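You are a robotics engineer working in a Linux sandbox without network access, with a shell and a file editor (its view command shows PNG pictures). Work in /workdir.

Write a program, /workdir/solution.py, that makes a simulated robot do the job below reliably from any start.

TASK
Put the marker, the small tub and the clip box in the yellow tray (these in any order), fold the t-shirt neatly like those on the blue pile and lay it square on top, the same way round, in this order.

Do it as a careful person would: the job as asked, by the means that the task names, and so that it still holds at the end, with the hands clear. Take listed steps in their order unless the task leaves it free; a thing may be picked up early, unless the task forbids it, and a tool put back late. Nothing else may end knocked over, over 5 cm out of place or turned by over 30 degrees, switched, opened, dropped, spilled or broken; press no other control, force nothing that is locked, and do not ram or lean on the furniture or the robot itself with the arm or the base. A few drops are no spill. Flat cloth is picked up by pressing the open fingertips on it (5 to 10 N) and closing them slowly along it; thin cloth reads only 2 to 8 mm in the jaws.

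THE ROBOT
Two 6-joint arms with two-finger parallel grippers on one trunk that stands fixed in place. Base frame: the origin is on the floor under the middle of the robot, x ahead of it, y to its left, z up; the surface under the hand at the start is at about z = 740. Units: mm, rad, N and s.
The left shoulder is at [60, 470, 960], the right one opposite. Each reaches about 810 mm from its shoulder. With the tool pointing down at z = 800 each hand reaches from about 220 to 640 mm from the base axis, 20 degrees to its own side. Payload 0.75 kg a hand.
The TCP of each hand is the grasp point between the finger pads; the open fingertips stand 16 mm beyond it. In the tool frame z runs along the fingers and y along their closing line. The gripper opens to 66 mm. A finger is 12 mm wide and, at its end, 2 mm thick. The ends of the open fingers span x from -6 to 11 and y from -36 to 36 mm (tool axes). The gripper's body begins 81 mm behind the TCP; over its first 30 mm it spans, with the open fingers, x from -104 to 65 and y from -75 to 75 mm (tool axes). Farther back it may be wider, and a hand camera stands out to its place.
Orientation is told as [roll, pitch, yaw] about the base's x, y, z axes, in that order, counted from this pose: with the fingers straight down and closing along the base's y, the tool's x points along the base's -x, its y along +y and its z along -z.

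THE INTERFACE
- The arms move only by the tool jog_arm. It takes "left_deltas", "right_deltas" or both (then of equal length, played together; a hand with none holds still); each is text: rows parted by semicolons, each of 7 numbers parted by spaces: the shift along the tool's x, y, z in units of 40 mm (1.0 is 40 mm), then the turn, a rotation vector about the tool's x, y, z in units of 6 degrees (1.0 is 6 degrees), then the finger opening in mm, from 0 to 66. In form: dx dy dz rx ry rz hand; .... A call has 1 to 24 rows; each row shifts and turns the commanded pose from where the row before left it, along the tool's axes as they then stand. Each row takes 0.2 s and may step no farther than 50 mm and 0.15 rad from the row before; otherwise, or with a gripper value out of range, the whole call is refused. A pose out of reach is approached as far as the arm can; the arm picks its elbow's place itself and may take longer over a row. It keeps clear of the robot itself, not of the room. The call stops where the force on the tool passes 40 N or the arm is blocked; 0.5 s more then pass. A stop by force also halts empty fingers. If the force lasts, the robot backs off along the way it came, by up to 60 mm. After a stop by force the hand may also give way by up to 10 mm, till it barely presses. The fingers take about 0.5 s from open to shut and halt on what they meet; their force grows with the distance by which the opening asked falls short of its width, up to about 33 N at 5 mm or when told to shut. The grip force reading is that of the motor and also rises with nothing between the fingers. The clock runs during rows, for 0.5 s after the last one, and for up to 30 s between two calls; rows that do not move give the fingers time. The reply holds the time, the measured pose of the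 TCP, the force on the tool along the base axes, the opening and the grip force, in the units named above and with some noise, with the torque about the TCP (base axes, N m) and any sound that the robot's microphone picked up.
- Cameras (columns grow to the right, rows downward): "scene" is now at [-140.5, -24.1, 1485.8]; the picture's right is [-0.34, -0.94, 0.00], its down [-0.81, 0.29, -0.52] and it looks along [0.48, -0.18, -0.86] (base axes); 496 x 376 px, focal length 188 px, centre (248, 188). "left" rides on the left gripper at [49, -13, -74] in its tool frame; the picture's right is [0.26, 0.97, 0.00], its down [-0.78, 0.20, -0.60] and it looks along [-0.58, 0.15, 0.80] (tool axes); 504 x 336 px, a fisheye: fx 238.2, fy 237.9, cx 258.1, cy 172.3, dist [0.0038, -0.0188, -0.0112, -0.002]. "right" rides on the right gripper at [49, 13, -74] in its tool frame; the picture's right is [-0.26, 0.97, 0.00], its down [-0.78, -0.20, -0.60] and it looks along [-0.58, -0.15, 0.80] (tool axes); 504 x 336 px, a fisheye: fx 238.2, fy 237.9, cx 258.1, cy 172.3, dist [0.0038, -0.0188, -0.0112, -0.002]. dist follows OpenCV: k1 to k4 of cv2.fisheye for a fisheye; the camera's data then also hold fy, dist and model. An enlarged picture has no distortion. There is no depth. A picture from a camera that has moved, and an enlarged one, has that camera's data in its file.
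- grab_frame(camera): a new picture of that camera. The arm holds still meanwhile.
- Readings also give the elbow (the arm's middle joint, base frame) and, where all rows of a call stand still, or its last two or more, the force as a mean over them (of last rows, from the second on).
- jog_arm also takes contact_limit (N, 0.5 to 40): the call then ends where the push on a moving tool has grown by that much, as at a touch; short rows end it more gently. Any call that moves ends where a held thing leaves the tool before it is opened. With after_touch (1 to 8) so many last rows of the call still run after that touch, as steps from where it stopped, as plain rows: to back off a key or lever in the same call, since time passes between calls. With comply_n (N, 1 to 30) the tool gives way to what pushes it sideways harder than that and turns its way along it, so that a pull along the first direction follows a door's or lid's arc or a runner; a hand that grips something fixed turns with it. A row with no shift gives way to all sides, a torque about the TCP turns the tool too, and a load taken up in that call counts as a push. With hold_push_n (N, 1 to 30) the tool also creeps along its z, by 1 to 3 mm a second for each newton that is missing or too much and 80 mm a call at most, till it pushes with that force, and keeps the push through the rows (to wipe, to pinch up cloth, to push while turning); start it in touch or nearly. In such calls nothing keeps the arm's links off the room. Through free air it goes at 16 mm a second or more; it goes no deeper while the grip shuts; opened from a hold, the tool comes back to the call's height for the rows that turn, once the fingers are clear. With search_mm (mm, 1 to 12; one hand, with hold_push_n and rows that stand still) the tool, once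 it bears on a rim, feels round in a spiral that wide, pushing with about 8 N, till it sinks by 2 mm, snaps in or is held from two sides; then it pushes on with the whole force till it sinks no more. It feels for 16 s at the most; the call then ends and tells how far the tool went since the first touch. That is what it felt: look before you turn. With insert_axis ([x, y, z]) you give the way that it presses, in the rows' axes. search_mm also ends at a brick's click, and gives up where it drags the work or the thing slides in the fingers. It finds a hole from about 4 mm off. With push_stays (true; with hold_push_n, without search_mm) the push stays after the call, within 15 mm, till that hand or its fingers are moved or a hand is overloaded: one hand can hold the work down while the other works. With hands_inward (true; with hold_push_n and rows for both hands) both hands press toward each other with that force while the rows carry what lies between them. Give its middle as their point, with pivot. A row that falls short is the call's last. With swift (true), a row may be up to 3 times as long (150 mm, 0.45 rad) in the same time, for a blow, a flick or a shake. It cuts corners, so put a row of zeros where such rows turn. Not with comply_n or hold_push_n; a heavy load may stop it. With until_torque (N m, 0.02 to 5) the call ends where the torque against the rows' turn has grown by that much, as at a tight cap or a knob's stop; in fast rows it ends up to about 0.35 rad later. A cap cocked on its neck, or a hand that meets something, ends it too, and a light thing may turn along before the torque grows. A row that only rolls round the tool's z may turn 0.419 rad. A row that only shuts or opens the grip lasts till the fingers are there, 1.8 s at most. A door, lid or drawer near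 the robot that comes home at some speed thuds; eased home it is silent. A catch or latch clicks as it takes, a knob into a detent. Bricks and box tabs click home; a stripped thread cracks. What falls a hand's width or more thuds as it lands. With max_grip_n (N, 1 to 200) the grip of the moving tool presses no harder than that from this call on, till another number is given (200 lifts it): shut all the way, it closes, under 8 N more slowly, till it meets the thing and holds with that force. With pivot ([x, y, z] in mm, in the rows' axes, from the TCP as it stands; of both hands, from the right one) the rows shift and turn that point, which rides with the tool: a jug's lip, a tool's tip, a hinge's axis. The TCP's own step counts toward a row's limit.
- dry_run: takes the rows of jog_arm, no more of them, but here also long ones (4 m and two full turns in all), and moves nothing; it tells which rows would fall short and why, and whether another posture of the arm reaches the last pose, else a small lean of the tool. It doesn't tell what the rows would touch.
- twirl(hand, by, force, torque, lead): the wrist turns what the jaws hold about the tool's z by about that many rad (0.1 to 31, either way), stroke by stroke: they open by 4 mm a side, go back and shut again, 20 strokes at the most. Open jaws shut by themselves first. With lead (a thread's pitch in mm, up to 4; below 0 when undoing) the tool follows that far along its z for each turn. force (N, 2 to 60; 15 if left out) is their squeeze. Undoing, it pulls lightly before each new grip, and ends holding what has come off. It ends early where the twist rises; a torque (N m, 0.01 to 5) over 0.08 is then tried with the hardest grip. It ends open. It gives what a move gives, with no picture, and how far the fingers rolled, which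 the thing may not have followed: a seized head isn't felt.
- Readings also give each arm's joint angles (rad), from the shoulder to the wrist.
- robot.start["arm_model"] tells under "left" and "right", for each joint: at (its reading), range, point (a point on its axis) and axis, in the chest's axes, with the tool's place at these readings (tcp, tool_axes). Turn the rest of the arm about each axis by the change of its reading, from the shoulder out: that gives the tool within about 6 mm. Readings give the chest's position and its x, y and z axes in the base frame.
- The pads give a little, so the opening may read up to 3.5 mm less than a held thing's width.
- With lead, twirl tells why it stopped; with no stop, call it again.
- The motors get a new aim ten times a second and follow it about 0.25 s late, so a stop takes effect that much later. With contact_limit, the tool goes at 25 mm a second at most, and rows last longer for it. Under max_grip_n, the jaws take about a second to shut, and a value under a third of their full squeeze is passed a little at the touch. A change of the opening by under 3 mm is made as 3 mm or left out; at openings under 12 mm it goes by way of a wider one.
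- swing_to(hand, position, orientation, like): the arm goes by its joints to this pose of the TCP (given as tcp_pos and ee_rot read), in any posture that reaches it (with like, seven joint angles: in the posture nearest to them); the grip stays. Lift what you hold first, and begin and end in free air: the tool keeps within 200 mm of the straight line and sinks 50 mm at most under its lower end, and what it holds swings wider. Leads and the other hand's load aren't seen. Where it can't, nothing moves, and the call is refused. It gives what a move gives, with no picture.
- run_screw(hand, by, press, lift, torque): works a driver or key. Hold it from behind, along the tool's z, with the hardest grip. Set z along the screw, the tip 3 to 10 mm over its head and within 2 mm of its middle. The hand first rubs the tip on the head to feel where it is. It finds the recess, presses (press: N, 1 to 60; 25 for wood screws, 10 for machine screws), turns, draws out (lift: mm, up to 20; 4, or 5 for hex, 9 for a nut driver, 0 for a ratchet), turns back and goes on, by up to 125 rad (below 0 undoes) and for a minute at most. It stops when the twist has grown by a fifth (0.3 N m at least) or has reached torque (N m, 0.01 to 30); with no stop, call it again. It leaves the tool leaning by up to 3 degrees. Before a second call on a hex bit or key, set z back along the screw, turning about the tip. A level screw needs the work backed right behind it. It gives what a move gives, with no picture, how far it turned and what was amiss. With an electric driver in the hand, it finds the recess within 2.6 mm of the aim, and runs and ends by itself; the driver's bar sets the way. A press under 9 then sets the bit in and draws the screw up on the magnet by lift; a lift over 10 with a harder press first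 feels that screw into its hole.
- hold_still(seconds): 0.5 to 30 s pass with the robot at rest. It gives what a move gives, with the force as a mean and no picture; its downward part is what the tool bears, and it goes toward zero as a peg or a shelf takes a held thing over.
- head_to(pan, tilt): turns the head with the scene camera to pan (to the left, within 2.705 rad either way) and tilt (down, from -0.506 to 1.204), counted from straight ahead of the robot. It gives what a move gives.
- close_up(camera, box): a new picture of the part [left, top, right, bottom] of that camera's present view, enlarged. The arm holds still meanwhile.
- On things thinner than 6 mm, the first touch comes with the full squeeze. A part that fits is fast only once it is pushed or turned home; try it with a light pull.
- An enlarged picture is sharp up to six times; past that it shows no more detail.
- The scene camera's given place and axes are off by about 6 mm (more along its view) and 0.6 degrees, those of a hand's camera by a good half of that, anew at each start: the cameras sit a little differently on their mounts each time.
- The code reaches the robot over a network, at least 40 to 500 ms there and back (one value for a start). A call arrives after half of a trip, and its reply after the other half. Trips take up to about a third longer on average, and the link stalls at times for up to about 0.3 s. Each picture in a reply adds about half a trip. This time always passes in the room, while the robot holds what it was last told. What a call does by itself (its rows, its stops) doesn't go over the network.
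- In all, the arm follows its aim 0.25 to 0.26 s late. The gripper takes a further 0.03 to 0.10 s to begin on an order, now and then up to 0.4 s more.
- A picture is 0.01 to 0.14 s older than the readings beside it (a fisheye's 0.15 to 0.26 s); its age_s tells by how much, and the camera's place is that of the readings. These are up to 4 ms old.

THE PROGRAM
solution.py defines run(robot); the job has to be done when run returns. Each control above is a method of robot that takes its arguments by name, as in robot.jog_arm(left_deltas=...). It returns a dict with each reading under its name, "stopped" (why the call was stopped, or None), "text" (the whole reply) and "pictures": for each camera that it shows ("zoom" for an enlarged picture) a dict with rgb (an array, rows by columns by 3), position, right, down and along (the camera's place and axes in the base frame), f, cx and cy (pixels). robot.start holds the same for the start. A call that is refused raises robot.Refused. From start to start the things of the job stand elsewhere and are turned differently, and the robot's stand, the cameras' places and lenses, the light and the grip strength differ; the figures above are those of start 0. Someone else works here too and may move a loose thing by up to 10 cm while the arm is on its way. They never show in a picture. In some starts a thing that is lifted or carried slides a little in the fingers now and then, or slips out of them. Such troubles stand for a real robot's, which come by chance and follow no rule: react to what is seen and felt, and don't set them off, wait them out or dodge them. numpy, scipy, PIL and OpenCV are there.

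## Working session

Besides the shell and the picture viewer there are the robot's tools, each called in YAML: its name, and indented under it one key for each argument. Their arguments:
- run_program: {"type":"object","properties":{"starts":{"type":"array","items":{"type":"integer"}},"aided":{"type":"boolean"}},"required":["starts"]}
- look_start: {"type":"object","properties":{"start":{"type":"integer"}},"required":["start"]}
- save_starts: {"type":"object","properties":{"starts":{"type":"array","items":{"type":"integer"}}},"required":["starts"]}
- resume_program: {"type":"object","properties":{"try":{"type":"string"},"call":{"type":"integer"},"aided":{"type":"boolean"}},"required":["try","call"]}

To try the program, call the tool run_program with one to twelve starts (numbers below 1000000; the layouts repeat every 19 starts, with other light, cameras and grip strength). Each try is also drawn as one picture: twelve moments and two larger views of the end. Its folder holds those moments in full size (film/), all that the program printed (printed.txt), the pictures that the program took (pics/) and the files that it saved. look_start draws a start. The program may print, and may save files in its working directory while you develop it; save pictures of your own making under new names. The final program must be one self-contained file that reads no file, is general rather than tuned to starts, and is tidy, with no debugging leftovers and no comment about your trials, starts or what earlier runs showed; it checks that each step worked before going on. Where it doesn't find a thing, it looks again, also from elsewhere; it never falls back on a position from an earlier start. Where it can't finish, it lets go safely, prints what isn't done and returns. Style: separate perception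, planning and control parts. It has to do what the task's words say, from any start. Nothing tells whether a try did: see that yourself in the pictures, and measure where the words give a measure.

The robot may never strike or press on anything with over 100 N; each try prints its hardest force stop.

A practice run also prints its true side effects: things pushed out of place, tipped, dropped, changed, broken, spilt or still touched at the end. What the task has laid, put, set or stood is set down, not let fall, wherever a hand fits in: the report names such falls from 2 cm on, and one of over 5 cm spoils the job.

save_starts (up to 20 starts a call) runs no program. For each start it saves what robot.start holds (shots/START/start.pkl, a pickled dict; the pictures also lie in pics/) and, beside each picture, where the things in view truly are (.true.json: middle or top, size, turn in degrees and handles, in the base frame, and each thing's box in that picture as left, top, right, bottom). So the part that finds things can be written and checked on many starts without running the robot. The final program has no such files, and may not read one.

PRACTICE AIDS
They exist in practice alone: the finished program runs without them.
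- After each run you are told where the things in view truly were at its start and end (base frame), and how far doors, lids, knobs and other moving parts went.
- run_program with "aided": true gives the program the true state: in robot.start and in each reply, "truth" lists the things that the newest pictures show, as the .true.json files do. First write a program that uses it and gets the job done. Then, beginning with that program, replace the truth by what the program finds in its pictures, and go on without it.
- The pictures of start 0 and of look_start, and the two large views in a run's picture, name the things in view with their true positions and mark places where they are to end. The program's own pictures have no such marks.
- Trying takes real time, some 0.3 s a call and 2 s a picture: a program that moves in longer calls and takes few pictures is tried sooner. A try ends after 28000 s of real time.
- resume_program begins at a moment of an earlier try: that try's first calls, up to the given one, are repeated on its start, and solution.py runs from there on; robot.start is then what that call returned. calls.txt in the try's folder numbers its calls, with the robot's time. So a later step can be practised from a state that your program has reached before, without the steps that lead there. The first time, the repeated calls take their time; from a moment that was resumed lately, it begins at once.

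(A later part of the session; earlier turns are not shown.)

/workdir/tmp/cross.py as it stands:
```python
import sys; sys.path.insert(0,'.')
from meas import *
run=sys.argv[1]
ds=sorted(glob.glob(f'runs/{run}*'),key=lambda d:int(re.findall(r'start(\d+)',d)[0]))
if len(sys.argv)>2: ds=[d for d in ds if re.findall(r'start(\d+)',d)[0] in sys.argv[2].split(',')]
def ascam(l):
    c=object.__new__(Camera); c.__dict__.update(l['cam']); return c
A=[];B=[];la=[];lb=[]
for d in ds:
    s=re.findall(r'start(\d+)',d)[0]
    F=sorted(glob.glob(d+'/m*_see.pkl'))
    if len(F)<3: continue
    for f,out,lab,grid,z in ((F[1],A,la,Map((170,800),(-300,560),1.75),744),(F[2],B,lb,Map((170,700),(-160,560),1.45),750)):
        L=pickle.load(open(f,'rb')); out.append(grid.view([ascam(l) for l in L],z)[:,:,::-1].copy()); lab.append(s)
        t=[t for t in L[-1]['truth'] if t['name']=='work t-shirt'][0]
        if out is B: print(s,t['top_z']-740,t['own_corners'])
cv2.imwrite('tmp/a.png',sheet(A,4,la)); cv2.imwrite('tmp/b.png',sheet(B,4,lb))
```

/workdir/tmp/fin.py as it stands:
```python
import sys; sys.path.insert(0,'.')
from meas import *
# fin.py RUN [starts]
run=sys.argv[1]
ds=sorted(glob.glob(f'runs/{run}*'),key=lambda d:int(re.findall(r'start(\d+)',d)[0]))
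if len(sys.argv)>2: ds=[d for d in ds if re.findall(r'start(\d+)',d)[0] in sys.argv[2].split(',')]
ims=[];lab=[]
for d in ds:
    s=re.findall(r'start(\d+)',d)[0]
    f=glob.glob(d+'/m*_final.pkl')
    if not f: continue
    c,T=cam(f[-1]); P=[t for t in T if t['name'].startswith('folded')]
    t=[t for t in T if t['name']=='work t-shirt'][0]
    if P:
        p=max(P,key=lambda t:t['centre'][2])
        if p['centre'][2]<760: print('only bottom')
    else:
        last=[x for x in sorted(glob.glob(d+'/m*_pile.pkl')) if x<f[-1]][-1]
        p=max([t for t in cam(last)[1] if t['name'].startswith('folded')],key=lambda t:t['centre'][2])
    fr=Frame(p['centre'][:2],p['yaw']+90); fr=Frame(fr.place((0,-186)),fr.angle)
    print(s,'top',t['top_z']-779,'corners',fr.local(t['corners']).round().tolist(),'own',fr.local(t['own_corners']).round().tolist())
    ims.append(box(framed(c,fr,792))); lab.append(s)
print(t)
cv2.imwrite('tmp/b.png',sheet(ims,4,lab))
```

View /workdir/start0/pics/000_scene.png

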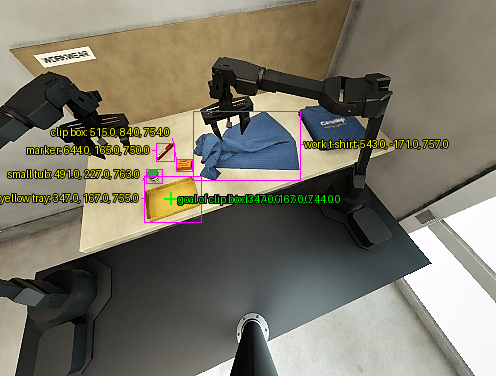

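```bash
cd /workdir; python3 tmp/fin.py 020 | cut -c1-260; cp tmp/b.png tmp/b020.png; python3 tmp/cross.py 021 | cut -c1-200; cat meas.py
```

```text
0 top 59.0 corners [[-116.0, 357.0], [-101.0, 42.0], [130.0, 42.0], [120.0, 366.0]] own [[42.0, 66.0], [47.0, 141.0], [25.0, 141.0], [-48.0, 141.0]]
3 top 68.0 corners [[-88.0, 388.0], [-141.0, 49.0], [130.0, 35.0], [130.0, 370.0]] own [[65.0, 86.0], [27.0, 146.0], [51.0, 147.0], [-54.0, 138.0]]
6 top 50.0 corners [[-97.0, 365.0], [-146.0, 41.0], [136.0, 46.0], [125.0, 370.0]] own [[29.0, 101.0], [-24.0, 79.0], [45.0, 128.0], [-40.0, 144.0]]
9 top 49.0 corners [[-97.0, 393.0], [-135.0, 43.0], [144.0, 45.0], [132.0, 370.0]] own [[108.0, 52.0], [50.0, 165.0], [19.0, 127.0], [-58.0, 156.0]]
11 top 52.0 corners [[-115.0, 396.0], [-124.0, 37.0], [129.0, 45.0], [114.0, 378.0]] own [[69.0, 110.0], [59.0, 212.0], [50.0, 120.0], [127.0, 117.0]]
12 top 61.0 corners [[-97.0, 337.0], [-153.0, 67.0], [182.0, 72.0], [133.0, 373.0]] own [[70.0, 64.0], [-54.0, 42.0], [33.0, 117.0], [81.0, 96.0]]
13 top 70.0 corners [[-115.0, 372.0], [-120.0, 60.0], [152.0, 58.0], [117.0, 373.0]] own [[76.0, 51.0], [-4.0, 119.0], [32.0, 171.0], [93.0, 114.0]]
16 top 45.0 corners [[-123.0, 372.0], [-124.0, 39.0], [131.0, 44.0], [115.0, 376.0]] own [[37.0, 65.0], [-6.0, 90.0], [66.0, 146.0], [-62.0, 154.0]]
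{'name': 'work t-shirt', 'centre': [400.0, -146.0, 793.0], 'corners': [[216.0, -228.0, 797.0], [540.0, -304.0, 784.0], [593.0, -54.0, 797.0], [266.0, 5.0, 794.0]], 'top_z': 824.0, 'own_corners': [[551.0, -141.0, 781.0], [517.0, -177.0, 781.0], [479.0, -95.0, 7
0 34.0 [[326.0, -2.0, 742.0], [308.0, 327.0, 742.0], [329.0, 468.0, 753.0], [358.0, -33.0, 741.0]]
2 32.0 [[303.0, 1.0, 742.0], [292.0, 323.0, 742.0], [329.0, 467.0, 754.0], [375.0, -87.0, 765.0]]
3 37.0 [[350.0, -20.0, 742.0], [317.0, 347.0, 742.0], [305.0, 480.0, 759.0], [330.0, -35.0, 748.0]]
4 37.0 [[321.0, -8.0, 742.0], [285.0, 420.0, 742.0], [315.0, 470.0, 751.0], [393.0, -47.0, 741.0]]
6 33.0 [[299.0, 38.0, 741.0], [287.0, 381.0, 742.0], [337.0, 470.0, 756.0], [357.0, -60.0, 744.0]]
7 32.0 [[335.0, 24.0, 742.0], [310.0, 406.0, 742.0], [303.0, 481.0, 752.0], [345.0, -25.0, 741.0]]
9 33.0 [[322.0, -28.0, 742.0], [282.0, 425.0, 742.0], [339.0, 487.0, 757.0], [367.0, -57.0, 743.0]]
10 48.0 [[326.0, -18.0, 742.0], [281.0, 399.0, 742.0], [303.0, 446.0, 748.0], [352.0, -54.0, 744.0]]
11 40.0 [[322.0, -12.0, 742.0], [408.0, 362.0, 741.0], [319.0, 460.0, 745.0], [361.0, -48.0, 741.0]]
12 33.0 [[329.0, -35.0, 742.0], [293.0, 368.0, 742.0], [324.0, 452.0, 744.0], [357.0, -71.0, 741.0]]
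13 33.0 [[305.0, -30.0, 742.0], [281.0, 395.0, 742.0], [328.0, 468.0, 753.0], [358.0, -19.0, 747.0]]
16 41.0 [[340.0, -35.0, 742.0], [283.0, 379.0, 742.0], [336.0, 459.0, 752.0], [350.0, -35.0, 744.0]]
import sys,glob,pickle,cv2,re,numpy as np
from viz import sheet
g={'__name__':'builtins'}
for f in 'a_base b_see b1_things b2_cloth'.split(): exec(open(f'p/{f}.py').read(),g)
globals().update(g)
def cam(f):
    d=pickle.load(open(f,'rb')); c=object.__new__(Camera); c.__dict__.update(d['cam']); return c,d['truth']
def framed(c,fr,z,U=(230,-230),V=(-70,440),s=1.):
    uv=np.stack(np.meshgrid(np.arange(U[0],U[1],-s),np.arange(V[0],V[1],s)),-1)
    xy=fr.place(uv); px=c.project(np.dstack([xy,np.full(xy.shape[:2],z)])).astype(np.float32)-.5
    return cv2.remap(c.rgb,px,None,cv2.INTER_CUBIC)[:,:,::-1].copy()
def box(im,U=(230,-230),V=(-70,440),s=1.):
    o=im.copy()
    for d,col in ((0,(0,255,0)),(25,(0,0,255)),(-25,(0,0,255))):
        cv2.rectangle(o,(int((U[0]-143-d)/s),int((-d-V[0])/s)),(int((U[0]+143+d)/s),int((372+d-V[0])/s)),col,1)
    return cv2.addWeighted(o,.6,im,.4,0)
from viz import load
def zooms(d):
    cal=pickle.load(open(glob.glob(d+'/m01_cal.pkl')[0],'rb'))
    ts=[float(l.split()[1]) for l in open(d+'/calls.txt') if 'close_up' in l]
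    fs=sorted(glob.glob(d+'/pics/*zoom.png'))
    assert len(ts)==len(fs),(len(ts),len(fs))
    return [(t,(lambda f=f:Camera(load(f)).remounted(cal[0]))) for t,f in zip(ts,fs)]
```

View /workdir/tmp/b020.png

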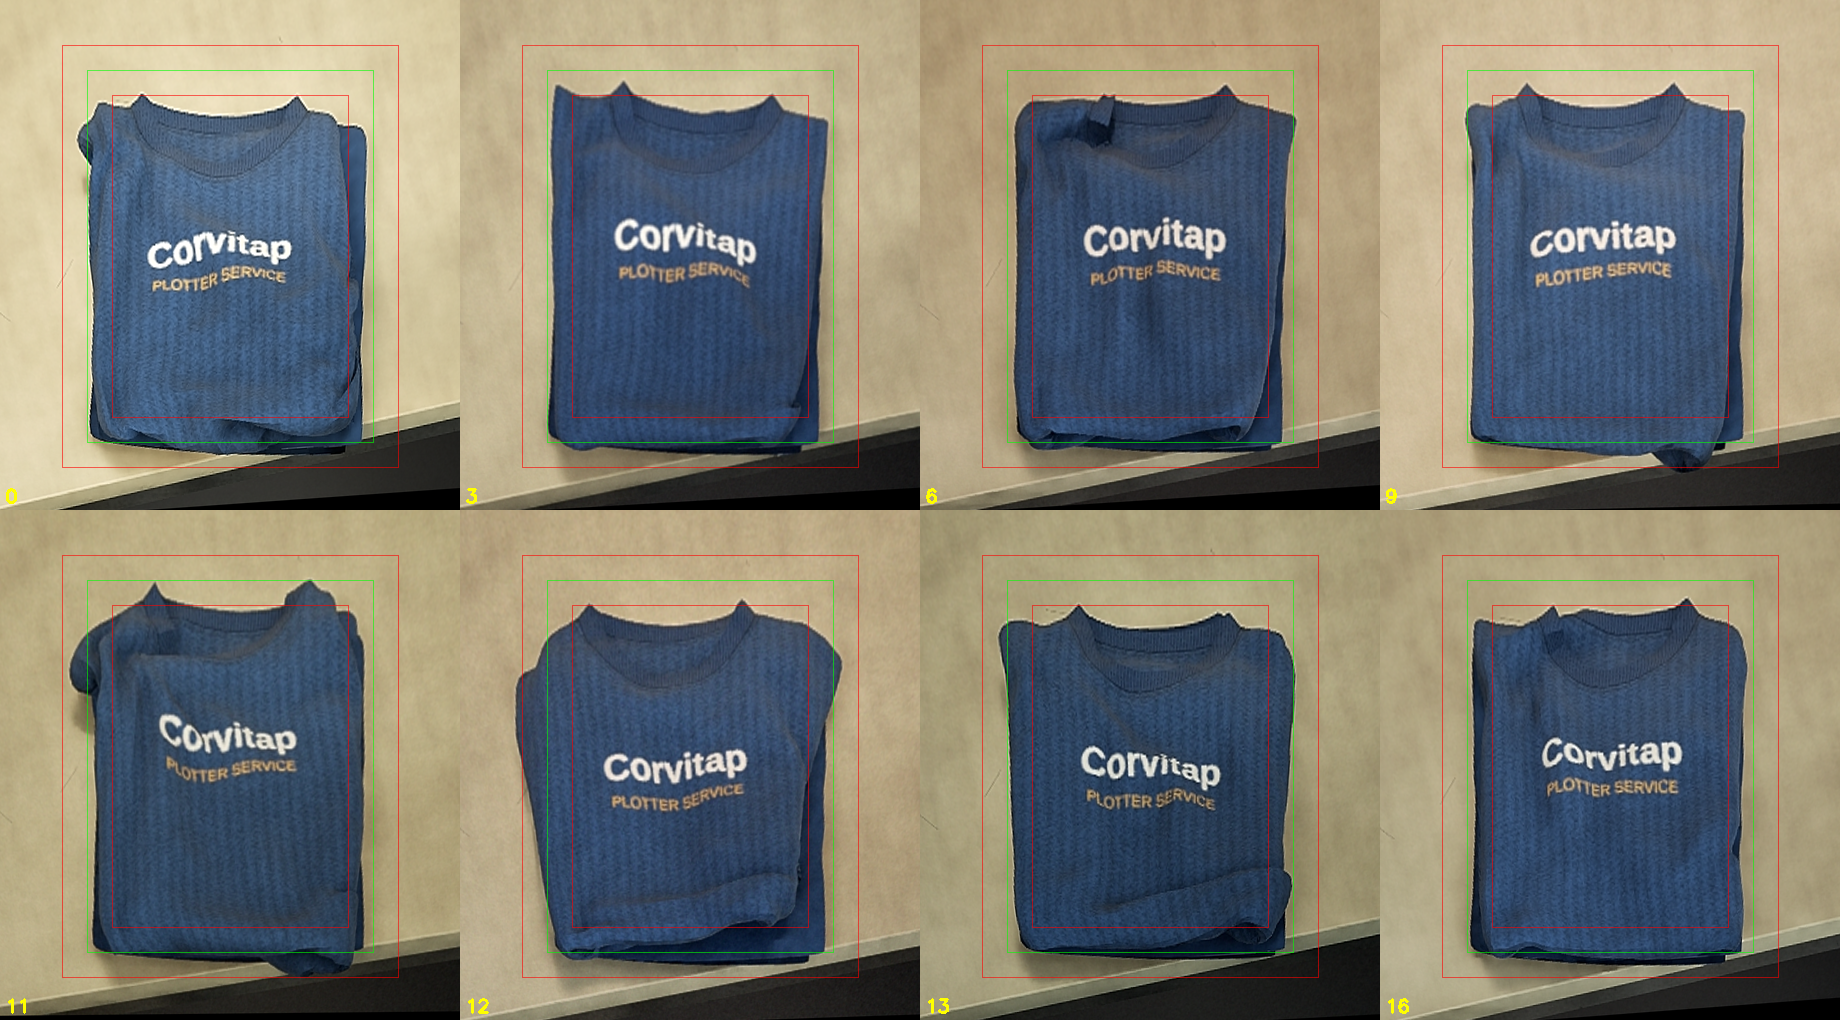

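View /workdir/tmp/b.png

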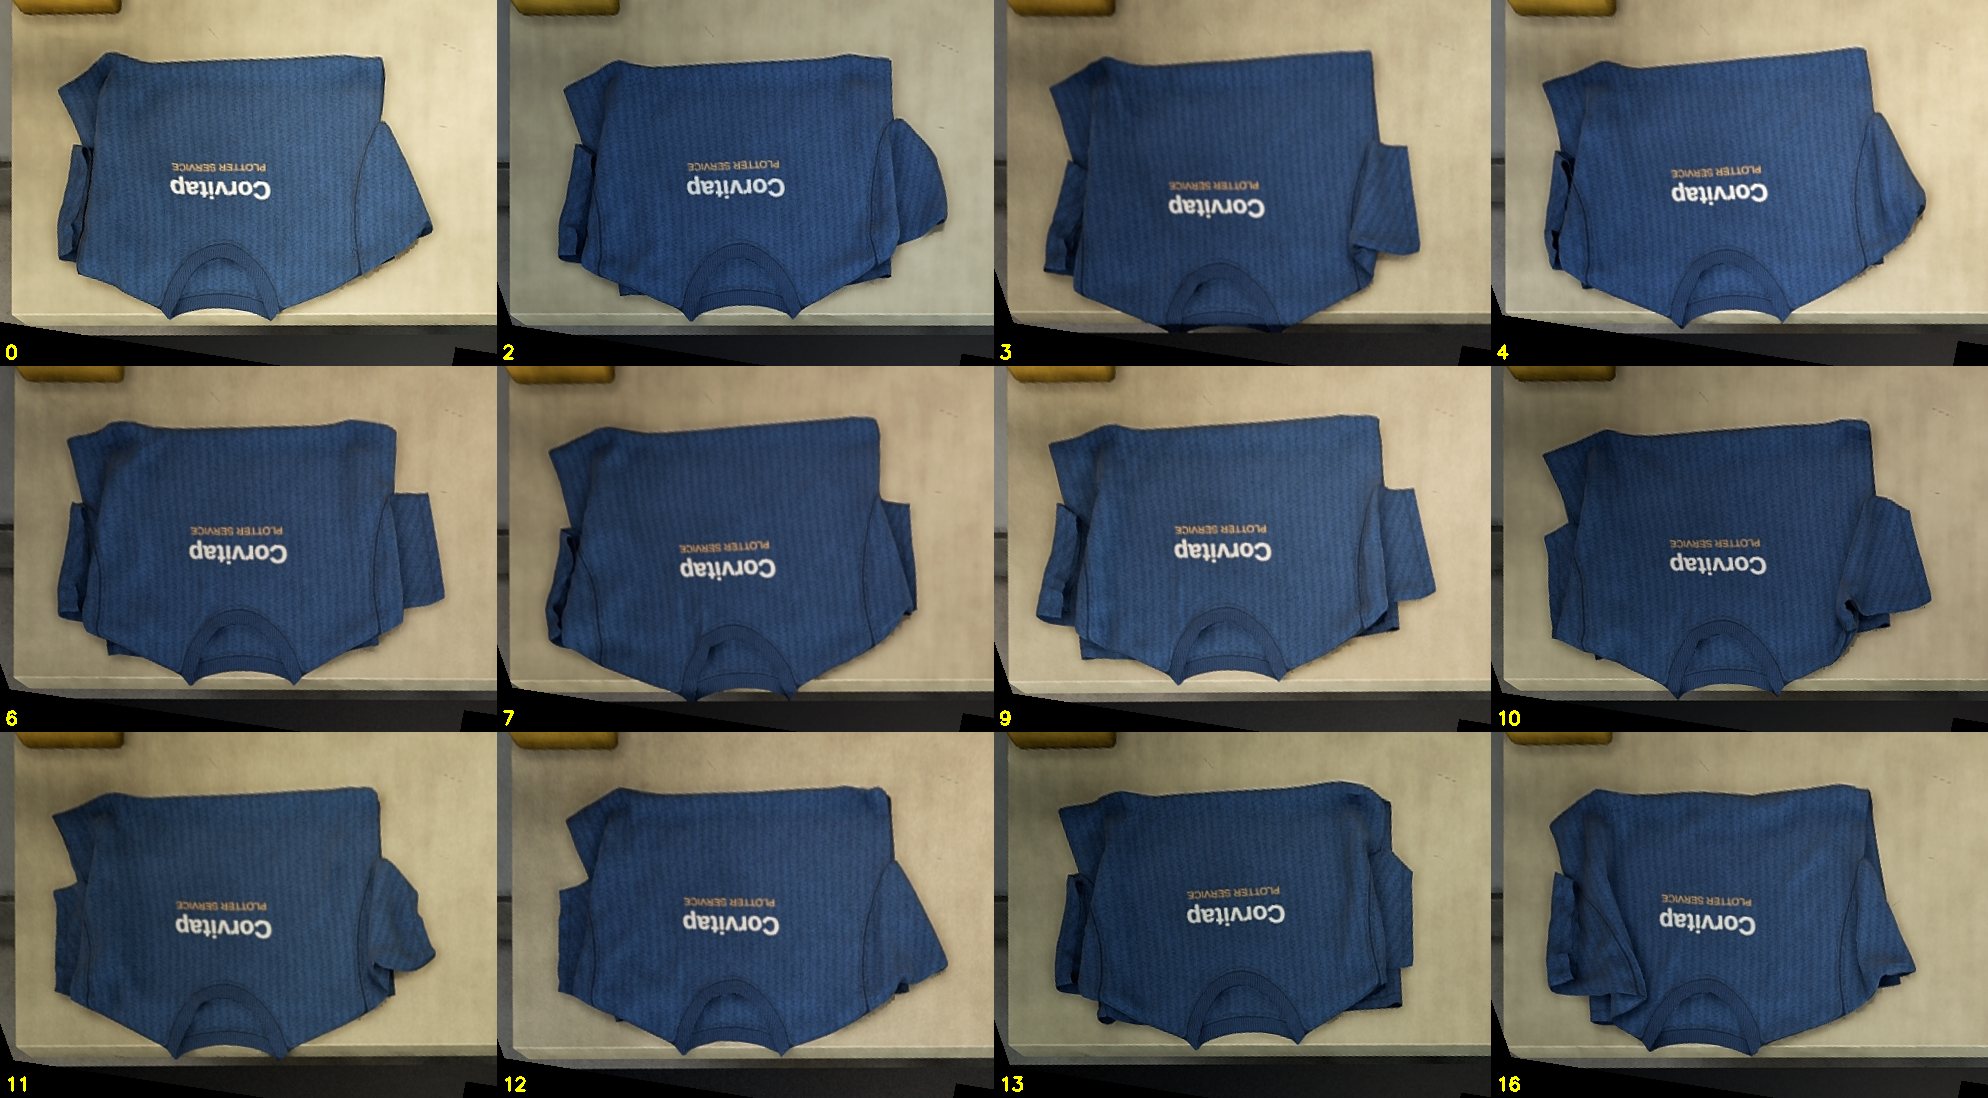

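View /workdir/tmp/a.png

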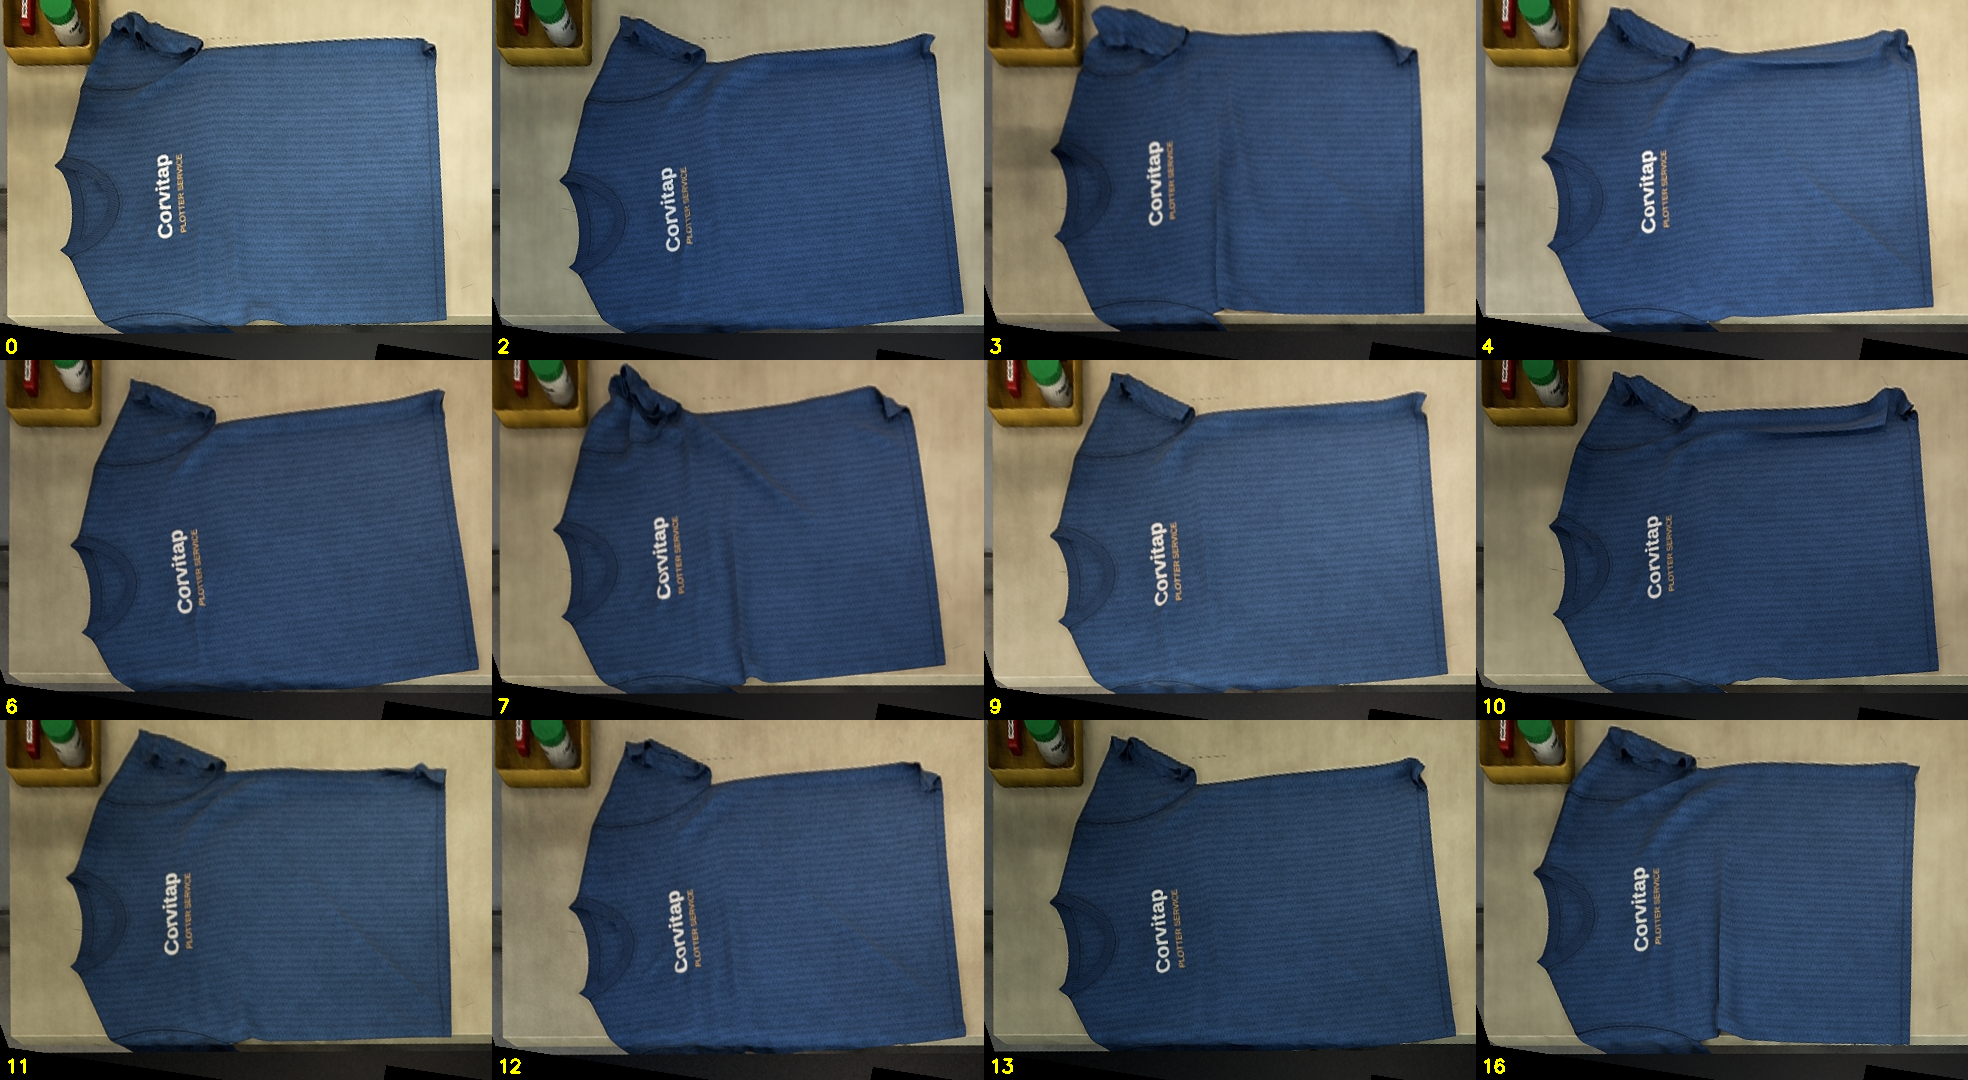

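```bash
cd /workdir; grep '^##\|END' runs/021_start4/log.txt | cut -c1-150; ls -la old/x old src; nproc; free -g
```

```text
## Body.calibrate () call 0 t 0.0 real 0
## Tidying.fill () call 37 t 42.6 real 87
## Tidying.put_in  call 38 t 42.6 real 88
## Tidying.hover (small tub, F(507,237;-65.0), dict_items([(Kind(name='tray', hues=(33, 58), size=(220, 150), corner=10, heights=(2, 30))) call 38 t 4
## Tidying.find (tray) call 46 t 53.2 real 107
## Tidying.put_in  call 54 t 63.1 real 129
## Tidying.hover (clip box, F(499,126;-11.7), dict_items([(Kind(name='tray', hues=(33, 58), size=(220, 150), corner=10, heights=(2, 30))) call 54 t 63
## Tidying.find (tray) call 62 t 74.6 real 151
## Tidying.put_in  call 71 t 86.6 real 173
## Tidying.hover (marker, F(612,143;16.9), dict_items([(Kind(name='tray', hues=(33, 58), size=(220, 150), corner=10, heights=(2, 30))) call 71 t 86.6 
## Tidying.find (tray) call 81 t 100.8 real 186
## Pile.find () call 90 t 112.7 real 198
## Tidying.find (tray) call 96 t 116.4 real 205
## Tidying.slide (F(795,460;90.0)) call 97 t 116.4 real 206
## Tidying.find (tray) call 97 t 116.4 real 206
## Tidying.find (tray, [368.5 210.3], 250) call 98 t 116.4 real 207
## Tidying.find (tray) call 109 t 138.1 real 225
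## Tidying.find (tray, [796.7 456.3], 250) call 110 t 138.1 real 226
## Folding.shake_out () call 111 t 138.1 real 227
## Folding.see (4) call 111 t 138.1 real 227
## Folding.pinch ({left:([417.5 -10. ], -41.0), right:([ 318.8 -402.5], -22.0)}, {left:1.5, right:1.5}) call 113 t 138.1 real 229
## Folding.see (4, 100) call 128 t 171.6 real 564
## Folding.fold_across (F(446,441;93.4)) call 131 t 173.8 real 573
## Folding.pinch ({left:([647.4  87.8], -11.6), right:([277.6  73.9], 3.4)}, {left:2.8, right:2.8}) call 131 t 173.8 real 573
## Folding.see_folded () call 146 t 206.2 real 955
## Folding.see (12, 180) call 146 t 206.2 real 955
## Pile.find ([ 555.5 -735.4]) call 149 t 208.6 real 961
## Pile.draw (F(428,-147;-14.0), {right:(106, 45)}) call 151 t 211.2 real 966
## Pile.find ([ 428. -147.]) call 160 t 228.1 real 1026
## Pile.draw (F(428,-147;-14.0), {left:(90, 110), right:(-60, -70)}) call 162 t 229.9 real 1029
## Pile.find ([ 428. -147.]) call 172 t 243.6 real 1071
## Folding.lay_on_pile () call 174 t 245.7 real 1075
## Folding.see_folded () call 174 t 245.7 real 1075
## Folding.see (12, 180) call 174 t 245.7 real 1075
## Folding.pinch ({left:([584.1  96.6], -176.9), right:([340.   91.4], 15.1)}, {left:2.6, right:5.0}, {right:[18.  1.]}) call 176 t 245.7 real 1077
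## Pile.put_back () call 217 t 346.0 real 2450
## Pile.find ([ 426.  -148.9]) call 217 t 346.0 real 2450
## Pile.push (left, (F(346,22;-15.9), F(334,-4;-11.9), F(324,-31;-7.9), F(316,-58;-3.9), F(310,-86;0.1), F(306,-115;4.2), F(304,-143;8.2))) call 218 t
## Pile.find ([ 447.6 -267.3]) call 224 t 358.1 real 2517
## Pile.push (right, (F(401,-128;19.5), F(418,-178;18.7), F(434,-228;17.8), F(449,-278;17.0), F(464,-328;16.1), F(478,-378;15.2), F(491,-429;14.4))) c
## Pile.find ([ 513.2 -570.6]) call 232 t 373.1 real 2619
## Pile.push (right, (F(518,-425;16.3), F(527,-452;15.0), F(536,-479;13.7), F(543,-507;12.5), F(551,-534;11.2), F(557,-562;9.9), F(563,-589;8.6))) cal
## Pile.find ([ 555.5 -735.2]) call 239 t 385.6 real 2678
## Tidying.slide (F(369,210;-0.6)) call 242 t 387.5 real 2682
## Tidying.find (tray) call 242 t 387.5 real 2682
## Tidying.find (tray, [796.8 456. ], 250) call 243 t 387.5 real 2683
## Tidying.find (tray) call 255 t 407.6 real 2702
## Tidying.find (tray, [364.3 211.1], 250) call 256 t 407.6 real 2703
## Tidying.fill () call 257 t 407.6 real 2704
END 2705
old:
total 20
drwxr-xr-x  5 agent agent 4096 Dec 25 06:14 .
drwxr-xr-x 10 agent agent 4096 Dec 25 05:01 ..
drwxr-xr-x  2 agent agent 4096 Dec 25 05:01 p019
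drwxr-xr-x  2 agent agent 4096 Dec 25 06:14 p020
drwxr-xr-x  2 agent agent 4096 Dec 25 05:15 x

old/x:
total 60
drwxr-xr-x 2 agent agent 4096 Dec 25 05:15 .
drwxr-xr-x 5 agent agent 4096 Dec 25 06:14 ..
-rw-r--r-- 1 agent agent  960 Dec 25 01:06 x1.py
-rw-r--r-- 1 agent agent 2913 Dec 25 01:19 x2.py
-rw-r--r-- 1 agent agent 5602 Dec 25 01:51 x3.py
-rw-r--r-- 1 agent agent 4112 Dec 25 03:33 x4.py
-rw-r--r-- 1 agent agent 1148 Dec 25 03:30 x5.py
-rw-r--r-- 1 agent agent 6714 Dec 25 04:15 x6.py
-rw-r--r-- 1 agent agent 4616 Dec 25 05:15 x_dbg.py
-rw-r--r-- 1 agent agent 3406 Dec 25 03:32 x_lib.py
-rw-r--r-- 1 agent agent 1449 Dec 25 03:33 x_res.py

src:
total 44
drwxr-xr-x  2 agent agent 4096 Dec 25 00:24 .
drwxr-xr-x 10 agent agent 4096 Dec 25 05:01 ..
-rw-r--r--  1 agent agent 1118 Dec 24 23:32 e1.py
-rw-r--r--  1 agent agent 3349 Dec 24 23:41 e2.py
-rw-r--r--  1 agent agent  954 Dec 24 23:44 e3.py
-rw-r--r--  1 agent agent 1222 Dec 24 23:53 e4.py
-rw-r--r--  1 agent agent 2556 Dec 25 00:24 e5.py
-rw-r--r--  1 agent agent 1199 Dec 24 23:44 ids.py
-rw-r--r--  1 agent agent 6005 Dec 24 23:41 lib0.py
-rw-r--r--  1 agent agent 3416 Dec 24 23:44 st1.py
2
               total        used        free      shared  buff/cache   available
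Mem:               3           0           3           0           0           3
Swap:              0           0           0
```

```bash
cd /workdir; for r in 008_start0 009_start0 010_start0 011_start0 012_start0 013_start0 014_start0 015_start0; do echo == $r; ls runs/$r | tr '\n' ' '; echo; grep -n '^def \|^class ' runs/$r/solution.py | tail -12 | tr '\n' ' '; echo; done
```

```text
== 008_start0
calls.txt film film.png log.txt pics printed.txt solution.py 
117:def start_id(robot): 120:def stage1(b,robot): 146:def auto(h,p,yaw,dmax=575,base=0): 152:def fly(b,step=40,base=0,kw={},**ways): 164:def pinch(b,op=44,push=6,n=6,**t): 174:def release(b,hands,up=120,back=None): 178:def park(b): 180:def survey(b): 182:def tips(b,h,w=66): 185:def rolled(R,a): 188:def probe(b,h,xy,yaw,tilt): 207:def run(robot): 
== 009_start0
calls.txt film film.png log.txt pics printed.txt solution.py 
530:def start_id(robot): 534:def _logged(s,rows,**o): 540:def truth(b,name,key='centre'): 543:def save(name,obj): 547:def note(b,name): 549:def snap(b,name,p,r): 552:def survey(b,name): 555:def stage1(b): 583:def pinch(b,spots,op=56,push=10,mode=0,hover=16): 594:def letgo(b,H=HANDS,op=40): 597:def two(pts,y0,sp,yl=0,yr=0): 599:def run(robot): 
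== 010_start0
calls.txt film film.png log.txt m01_cal.pkl m02_plate.pkl m03_plate.pkl m04_top_start.png m05_hang.png m06_top_B1.png pics printed.txt solution.py 
534:def _logged(s,rows,**o): 540:class Spy: 552:def truth(b,name,key='centre'): 555:def save(name,obj): 559:def note(b,name): 561:def snap(b,name,p,r): 564:def survey(b,name): 567:def stage1(b): 595:def pinch(b,spots,op=56,push=10,mode=0,hover=16): 606:def letgo(b,H=HANDS,op=40): 609:def two(pts,y0,sp,yl=0,yr=0): 611:def run(robot): 
== 011_start0
calls.txt film film.png log.txt m01_cal.pkl m02_hang.png m03_top_B1.png pics printed.txt solution.py 
534:def _logged(s,rows,**o): 540:class Spy: 552:def truth(b,name,key='centre'): 555:def save(name,obj): 559:def note(b,name): 561:def snap(b,name,p,r): 564:def survey(b,name): 567:def stage1(b): 595:def pinch(b,spots,op=56,push=10,mode=0,hover=25): 610:def letgo(b,H=HANDS,op=40): 613:def two(pts,y0,sp,yl=0,yr=0): 615:def run(robot): 
== 012_start0
calls.txt film film.png log.txt m01_cal.pkl m02_top_pulled.png m03_top_B1.png pics printed.txt solution.py 
540:class Spy: 552:def truth(b,name,key='centre'): 555:def save(name,obj): 559:def note(b,name): 561:def snap(b,name,p,r): 564:def survey(b,name): 567:def stage1(b): 595:def pinch(b,spots,op=56,push=10,mode=0,hover=25): 610:def letgo(b,H=HANDS,op=40): 613:def two(pts,y0,sp,yl=0,yr=0): 615:def pair(rows): 617:def run(robot): 
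== 013_start0
calls.txt film film.png log.txt m01_cal.pkl m02_top_B1.png m03_top_far.png m04_lift.png m05_top_near.png m06_hang.png m07_top_packet.png m08_packet.png pics printed.txt solution.py 
649:def note(b,name): 651:def snap(b,name,p,r): 654:def survey(b,name): 657:def stage1(b): 685:def pinch(b,spots,op=56,push=10,mode=0,hover=25): 700:def letgo(b,H=HANDS,op=40): 703:def two(pts,y0,sp,yl=0,yr=0): 705:def pair(rows,yl=0,yr=0): 707:def cloth(b,name): 709:def find(c,edge,angles=range(60,121,3),**k): 711:def release(b,away,op=40): 714:def run(robot): 
== 014_start0
calls.txt film film.png log.txt m01_cal.pkl m02_zoom_pile.pkl m03_zoom_pile.pkl m04_top_B1.png m05_top_far.png m06_top_near.png m07_parkhang.png m08_parkhalf.png m09_parklaid.png m10_mid_parked.png m11_zoom_parked.pkl m12_zoom_pile.pkl m13_top_both.png m14_finalhang.png m15_finalhalf.png m16_finallaid.png m17_mid_onpile.png m18_zoom_onpile.pkl m19_zoom_pile.pkl m20_mid_push1.png m21_zoom_push1.pkl m22_zoom_pile.pkl m23_end.png pics printed.txt solution.py 
721:def letgo(b,H=HANDS,op=40): 724:def two(pts,y0,sp,yl=0,yr=0): 726:def pair(rows,yl=0,yr=0): 728:def cloth(b,name,ignore=None): 730:def find(c,edge,angles=range(60,121,3),**k): 732:def release(b,op=40,press=False): 738:def piles(b): 741:def pile_frame(b,where): 746:def close_view(b,name,centre,z): 749:def strip(b): 771:def drag(b,pile,goal): 783:def run(robot): 
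== 015_start0
calls.txt film film.png log.txt m01_cal.pkl m02_top_B1.png m03_shang.png m04_mid_half.png m05_zoom_half.pkl m06_mid_cross.png m07_zoom_cross.pkl pics printed.txt solution.py 
724:def two(pts,y0,sp,yl=0,yr=0): 726:def pair(rows,yl=0,yr=0): 728:def cloth(b,name,ignore=None): 730:def find(c,edge,angles=range(60,121,3),**k): 732:def release(b,op=40,press=False): 738:def piles(b): 741:def pile_frame(b,where): 746:def close_view(b,name,centre,z): 751:def top(b,name,grid,centre,z,r=380): 753:def spread(b): 761:def edge_along(grid,img,frame,us,vs): 770:def run(robot): 
```

```bash
cd /workdir; cat ms.py; cat old/x/x4.py; python3 ms.py 014 'm*_top_near.png' 4 tmp/a.png; python3 ms.py 014 'm*_mid_parked.png' 4 tmp/b.png;  python3 ms.py 014 'm*_mid_onpile.png' 6 tmp/c.png
```

```text
import sys,glob,cv2,re,numpy as np
from viz import sheet
# ms.py RUN pattern[,pattern] cols [out] [starts]
ds=sorted(glob.glob(f'runs/{sys.argv[1]}*'),key=lambda d:int(re.findall(r'start(\d+)',d)[0]))
if len(sys.argv)>5: ds=[d for d in ds if re.findall(r'start(\d+)',d)[0] in sys.argv[5].split(',')]
cols=int(sys.argv[3]); ims=[];lab=[]
for d in ds:
    fs=sorted(f for p in sys.argv[2].split(',') for f in glob.glob(f'{d}/**/m??_*{p}*.png',recursive=True))
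    for f in fs:
        im=cv2.imread(f)
        if 'top_' in f and im.shape[:2]==(514,720):
            o=im.copy()
            for x in range(200,940,100): r=int((940-x)/1.5); cv2.line(o,(0,r),(720,r),(0,0,255),1); cv2.putText(im,str(x),(0,r-2),0,.5,(0,0,255),1)
            for y in range(-600,440,100): r=int((440-y)/1.5); cv2.line(o,(r,0),(r,514),(0,0,255),1); cv2.putText(im,str(y),(r+2,14),0,.5,(0,0,255),1)
            im=cv2.addWeighted(o,.2,im,.8,0)
        s=1500/cols/im.shape[1]; ims.append(cv2.resize(im,None,fx=s,fy=s,interpolation=cv2.INTER_AREA if s<1 else cv2.INTER_CUBIC)); lab.append(re.findall(r'start(\d+)',d)[0]+' '+f.split('/')[-1][1:-4])
cv2.imwrite(sys.argv[4] if len(sys.argv)>4 else 'tmp/a.png',sheet(ims,cols,lab))
STARTS=[0,2,6,7,9,10]
PARK=Map((200,760),(-80,560),1.0)
FIN=Map((170,700),(-420,140),1.0)
def top(b,name,grid,centre,z,r=380):
    c=b.look(centre,r); img=grid.view([c],TABLE+z); save('mid_'+name,img); save('zoom_'+name,dict(cam=c.__dict__,truth=b.robot.truth)); note(b,name); return img
def spread(b):
    pinch(b,{LEFT:((420,-8),-50),RIGHT:((334,-403),-23)},hover=35,least=1.5)
    sp=535; y0=-80
    p=two([(480,680)],y0,sp); p[LEFT].insert(0,(vec(430,40,950),-50)); p[RIGHT].insert(0,(vec(350,-400,950),0))
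    b.move(p,speed=400)
    b.move(two([(300,560),(205,540),(215,260),(300,100)],y0,sp))
    b.move(pair([(740,180,100,720,-335,70),(750,180,35,742,-335,20)]))
    letgo(b); b.park(); return cloth(b,'B1')
def edge_along(grid,img,frame,us,vs):
    """first v at which bare table turns into cloth"""
    blue,bare=is_blue(img),is_table(img); out=[]
    for u in us:
        cells=grid.cell(frame.place(np.c_[np.full(len(vs),u),vs]))[:,::-1].T
        B,T=(ndimage.map_coordinates(m.astype(float),cells,order=0)>0.5 for m in (blue,bare))
        k=np.argmax(B)
        if B.any() and k>8 and T[max(k-25,0):k].any() and B[k:k+6].all(): out.append((u,vs[k]))
    return np.array(out)
def run(robot):
    b=Body(robot); k=resume(b,robot)
    if k is None:
        k=STARTS.index(start_id(robot))
        log('cal',b.calibrate(),time.time()-_T0); c=b.calibration
        save('cal',(c.scene,c.arm,c.mount))
        stage1(b); b.park(); note(b,'ready'); c=spread(b)
    else: c=cloth(b,'B1')
    U=190; mode=k%3
    log('VARIANT',U,mode)
    neck=find(c,NECK,range(75,136,3))
    V=17+(U-86)*45/120+8
    sign={LEFT:-1,RIGHT:1}
    P={h:neck.place((sign[h]*U,V)) for h in HANDS}
    yaw={h:reach_yaw(h,P[h],neck.angle-90+22*sign[h]) for h in HANDS}
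    pinch(b,{h:(P[h],yaw[h]) for h in HANDS},least=1.2)
    def go(rows,half=U-3,**o):
        b.move({h:[(at(Frame(c,ang).place((sign[h]*half,0)),z),ang-neck.angle+yaw[h],-toward(ang)*pitch) for c,ang,z,pitch in rows] for h in HANDS},**o)
    hang=SHIRT_LENGTH-V+45
    F=Frame((262,55+U),180); P=lambda v:F.place((0,v))
    m=neck.place((0,V))
    go([(m+vec(0,-30),neck.angle,100,0),((460,80),140,300,0),((420,130),175,560,0),((290,235),180,hang+45,0)],speed=220)
    b.fingers(HANDS,[0]*3); snap(b,'shang',(330,215,1050),400)
    go([(P(0),180,hang+25,0),(P(65),180,hang-30,0),(P(385),180,280,20)],speed=170)
    img=top(b,'half',PARK,(430,240),2)
    e=edge_along(PARK,img,F,range(-160,200,20),np.arange(-20,160)); log('HEM',e.tolist())
    near=e[abs(e[:,0]-140)<45] if len(e) else e
    hem=np.median(near[:,1]) if len(near) else np.median(e[:,1]) if len(e) else 40
    G=Frame(F.place((0,hem-37+3)),180); P=lambda v:G.place((0,v)); log('hem',hem)
    go([(P(300),180,260,25),(P(150),180,170,30),(P(V+15),180,70,30),(P(V-8),180,30,30),(P(V),180,12,30)],speed=150)
    b.fingers(HANDS,[25]*2)
    b.move({h:[(b.arms[h].tip-b.arms[h].axes[:,2]*40+vec(0,0,10),),(b.arms[h].tip-b.arms[h].axes[:,2]*60+vec(0,0,100),)] for h in HANDS},speed=200)
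    b.park(); img=top(b,'cross',PARK,(450,240),5)
    e=edge_along(PARK,img,G,range(100,181,20),np.arange(470,250,-1)); log('FOLD',e.tolist())
    fold=np.median(e[:,1]) if len(e) else 360
    Av,psi=[(50,-250),(62,-168),(50,-270)][mode]
    S={RIGHT:(Av,psi),LEFT:(fold-28,-360)}
    pinch(b,{h:(G.place((140,v)),180+p) for h,(v,p) in S.items()},op=62,least=1.5)
    mid=(Av+fold-28)/2
    def go2(rows,**o):
        b.move({h:[(at(Frame(c,ang).place((0,S[h][0]-mid)),z),ang+S[h][1],UPRIGHT) for c,ang,z in rows] for h in HANDS},**o)
    m=G.place((140,mid))
    go2([(m+vec(0,30),200,300),((460,100),240,500),((450,40),290,560)],speed=200)
    Z=Frame(vec(430,-140)+toward(-10)*186,-10); P=lambda u:Z.place((u,mid+8)); ang=350
    go2([(P(115),ang,570)],speed=200); b.fingers(HANDS,[0]*3); snap(b,'hang',(*P(100),1000),400)
    go2([(P(105),ang,520),(P(70),ang,480),(P(-160),ang,262)],speed=160); snap(b,'rev',(*P(0),850),350)
    go2([(P(-90),ang,240),(P(50),ang,150),(P(125),ang,60),(P(143),ang,22)],speed=150); snap(b,'laid',(*P(0),780),300)
    release(b,45); b.park(); top(b,'final',FIN,(430,-140),15,300)Traceback (most recent call last):
  File "/workdir/ms.py", line 17, in <module>
    cv2.imwrite(sys.argv[4] if len(sys.argv)>4 else 'tmp/a.png',sheet(ims,cols,lab))
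                                                                ~~~~~^^^^^^^^^^^^^^
  File "/workdir/viz.py", line 41, in sheet
    h=max(i.shape[0] for i in ims); w=max(i.shape[1] for i in ims)
ValueError: max() iterable argument is empty
Traceback (most recent call last):
  File "/workdir/ms.py", line 17, in <module>
    cv2.imwrite(sys.argv[4] if len(sys.argv)>4 else 'tmp/a.png',sheet(ims,cols,lab))
                                                                ~~~~~^^^^^^^^^^^^^^
  File "/workdir/viz.py", line 41, in sheet
    h=max(i.shape[0] for i in ims); w=max(i.shape[1] for i in ims)
ValueError: max() iterable argument is empty
Traceback (most recent call last):
  File "/workdir/ms.py", line 17, in <module>
    cv2.imwrite(sys.argv[4] if len(sys.argv)>4 else 'tmp/a.png',sheet(ims,cols,lab))
                                                                ~~~~~^^^^^^^^^^^^^^
  File "/workdir/viz.py", line 41, in sheet
    h=max(i.shape[0] for i in ims); w=max(i.shape[1] for i in ims)
ValueError: max() iterable argument is empty
```

```bash
cd /workdir; python3 ms.py 014 top_near 4 tmp/a.png; python3 ms.py 014 mid_parked 4 tmp/b.png;  python3 ms.py 014 top_far 4 tmp/c.png; sed -n 749,815p runs/014_start0/solution.py
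```

```text
def strip(b):
    pinch(b,{LEFT:((420,-8),-50),RIGHT:((334,-403),-23)},hover=35,least=1.5)
    sp=535; y0=-80
    p=two([(480,680)],y0,sp); p[LEFT].insert(0,(vec(430,40,950),-50)); p[RIGHT].insert(0,(vec(350,-400,950),0))
    b.move(p,speed=400)
    b.move(two([(300,560),(205,540),(215,260),(300,100)],y0,sp))
    b.move(pair([(720,200,100,620,-310,70),(735,200,25,660,-305,20)]))
    letgo(b); b.park(); c=cloth(b,'B1')
    neck=find(c,NECK); hem=find(c,FAR_HEM)
    pinch(b,{LEFT:(neck.place((-TOP_HALF,64)),neck.angle-180),RIGHT:(hem.place((-HEM_HALF,655)),hem.angle-180)})
    y0=-222; sp=605
    p=two([(480,200)],y0+110,sp,-90,-90); q=two([(215,400),(215,250),(300,110),(505,60),(553,15)],y0,sp,-90,-90)
    p={h:p[h]+q[h] for h in HANDS}; p[RIGHT][-1][0][0]-=8
    b.move(p)
    release(b); b.park(); c=cloth(b,'far')
    neck=find(c,FOLDED_NECK); hem=find(c,FAR_FOLD_HEM)
    P={LEFT:neck.place((TOP_HALF,64)),RIGHT:hem.place((HEM_HALF,655))}
    pinch(b,{LEFT:(P[LEFT],neck.angle-180),RIGHT:(P[RIGHT],hem.angle-180)})
    top=220; d=unit(P[LEFT]-P[RIGHT]); m=(P[LEFT]+P[RIGHT])/2; a=toward(heading(d)-90)
    b.move({h:[(at(m+SIDE[h]*d*300+a*x,z),) for x,z in ((40,80),(top-25,top))] for h in HANDS},speed=200)
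    b.move({h:[(at(m+SIDE[h]*d*300+a*x,z),) for x,z in ((70,90),(5,15))] for h in HANDS},speed=150)
    release(b); b.park(); return cloth(b,'near')
def drag(b,pile,goal):
    for attempt in range(3):
        grip=(0,25); p=pile.place(grip); yaw=azimuth(RIGHT,p) if attempt==0 else 20; tl=level_tilt(RIGHT,at(p,39),yaw)[0]
        b.move({RIGHT:[(at(p,170),yaw,tl)]},speed=500,opening=66); b.move({RIGHT:[(at(p,65),)]}); b.settle([RIGHT])
        b.move({RIGHT:[(at(p,38),)]},speed=100)
        b.fingers([RIGHT],[66]*4,hold_push_n=8,insert_axis=down_axis(b,[RIGHT]))
        z=b.arms[RIGHT].tip[2]-TABLE; turn=goal.angle-pile.angle
        b.move({RIGHT:[(at(goal.place(grip),z),yaw+turn,spin(vec(0,0,turn))[:2,:2]@tl)]},speed=120,hold_push_n=8,insert_axis=down_axis(b,[RIGHT]))
        b.adopt(RIGHT,turned=False); b.shift([RIGHT],vec(0,0,120)); b.move({RIGHT:[(vec(250,-650,1000),-20,UPRIGHT)]},speed=500)
        pile=pile_frame(b,goal.origin)
        if norm(pile.origin-goal.origin)<22 and abs(pile.angle)<8: break
    b.park(); return pile
def run(robot):
    k=STARTS.index(start_id(robot))
    U=[108,128][k%2]; press=k//2%2; slack=[35,20,5][k//4]; V=85
    log('VARIANT',U,press,slack)
    b=Body(robot); log('cal',b.calibrate(),time.time()-_T0); c=b.calibration
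    save('cal',(c.scene,c.arm,c.mount))
    home=pile_frame(b,(560,-740))
    stage1(b); b.park(); aside=drag(b,home,Frame((home.origin[0],-785),0)); note(b,'ready')
    c=strip(b)
    neck=find(c,FOLDED_NECK); half=U-slack/2; hang=SHIRT_LENGTH-V-10
    def grasp(neck,psi,**o):
        pinch(b,{h:(neck.place((SIDE[h]*U,V)),neck.angle+psi[h]) for h in HANDS},op=60,least=4.4,**o)
    def go(rows,psi,**o):
        b.move({h:[(at(Frame(c,ang).place((SIDE[h]*half,0)),z),ang+psi[h],UPRIGHT) for c,ang,z in rows] for h in HANDS},**o)
    def zlay(fold,ang,base,psi,name,top=378):
        a=toward(ang); hem=SHIRT_LENGTH-15-top
        go([(fold+a*(hem+10),ang,base+hang+20)],psi,speed=200); b.fingers(HANDS,[0]*3)
        snap(b,name+'hang',(*(fold+a*hem),1050),400)
        go([(fold+a*(hem+10),ang,base+hang),(fold+a*(hem-25),ang,base+hang-30),(fold-a*0,ang,base+hang-hem-10)],psi,speed=160)
        snap(b,name+'half',(*(fold+a*150),900),400)
        L=top-V-5
        go([(fold+a*50,ang,base+L-25),(fold+a*(L-90),ang,base+130),(fold+a*(L-10),ang,base+50),(fold+a*L,ang,base+28)],psi,speed=160)
        snap(b,name+'laid',(*(fold+a*200),800),330)
        release(b,50,press); b.park()
    psi={LEFT:-141,RIGHT:-39}
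    grasp(neck,psi,lean={LEFT:20})
    m=neck.place((0,V))
    go([(m+vec(0,-15),neck.angle,70),((420,-20),80,200),((420,-60),55,360),((410,-30),20,520),((380,40),0,hang+40),((250,205),0,hang+35)],psi,speed=200)
    b.fingers(HANDS,[0]*3); snap(b,'parkhang',(250,205,1050),400)
    go([((250,205),0,hang+5),((285,205),0,hang-30),((420,205),0,hang-170),((235,205),0,hang-350)],psi,speed=160)
    snap(b,'parkhalf',(330,205,900),400)
    go([((270,205),0,hang-380),((410,205),0,110),((480,205),0,50),((490,205),0,22)],psi,speed=160)
    snap(b,'parklaid',(400,205,800),330)
```

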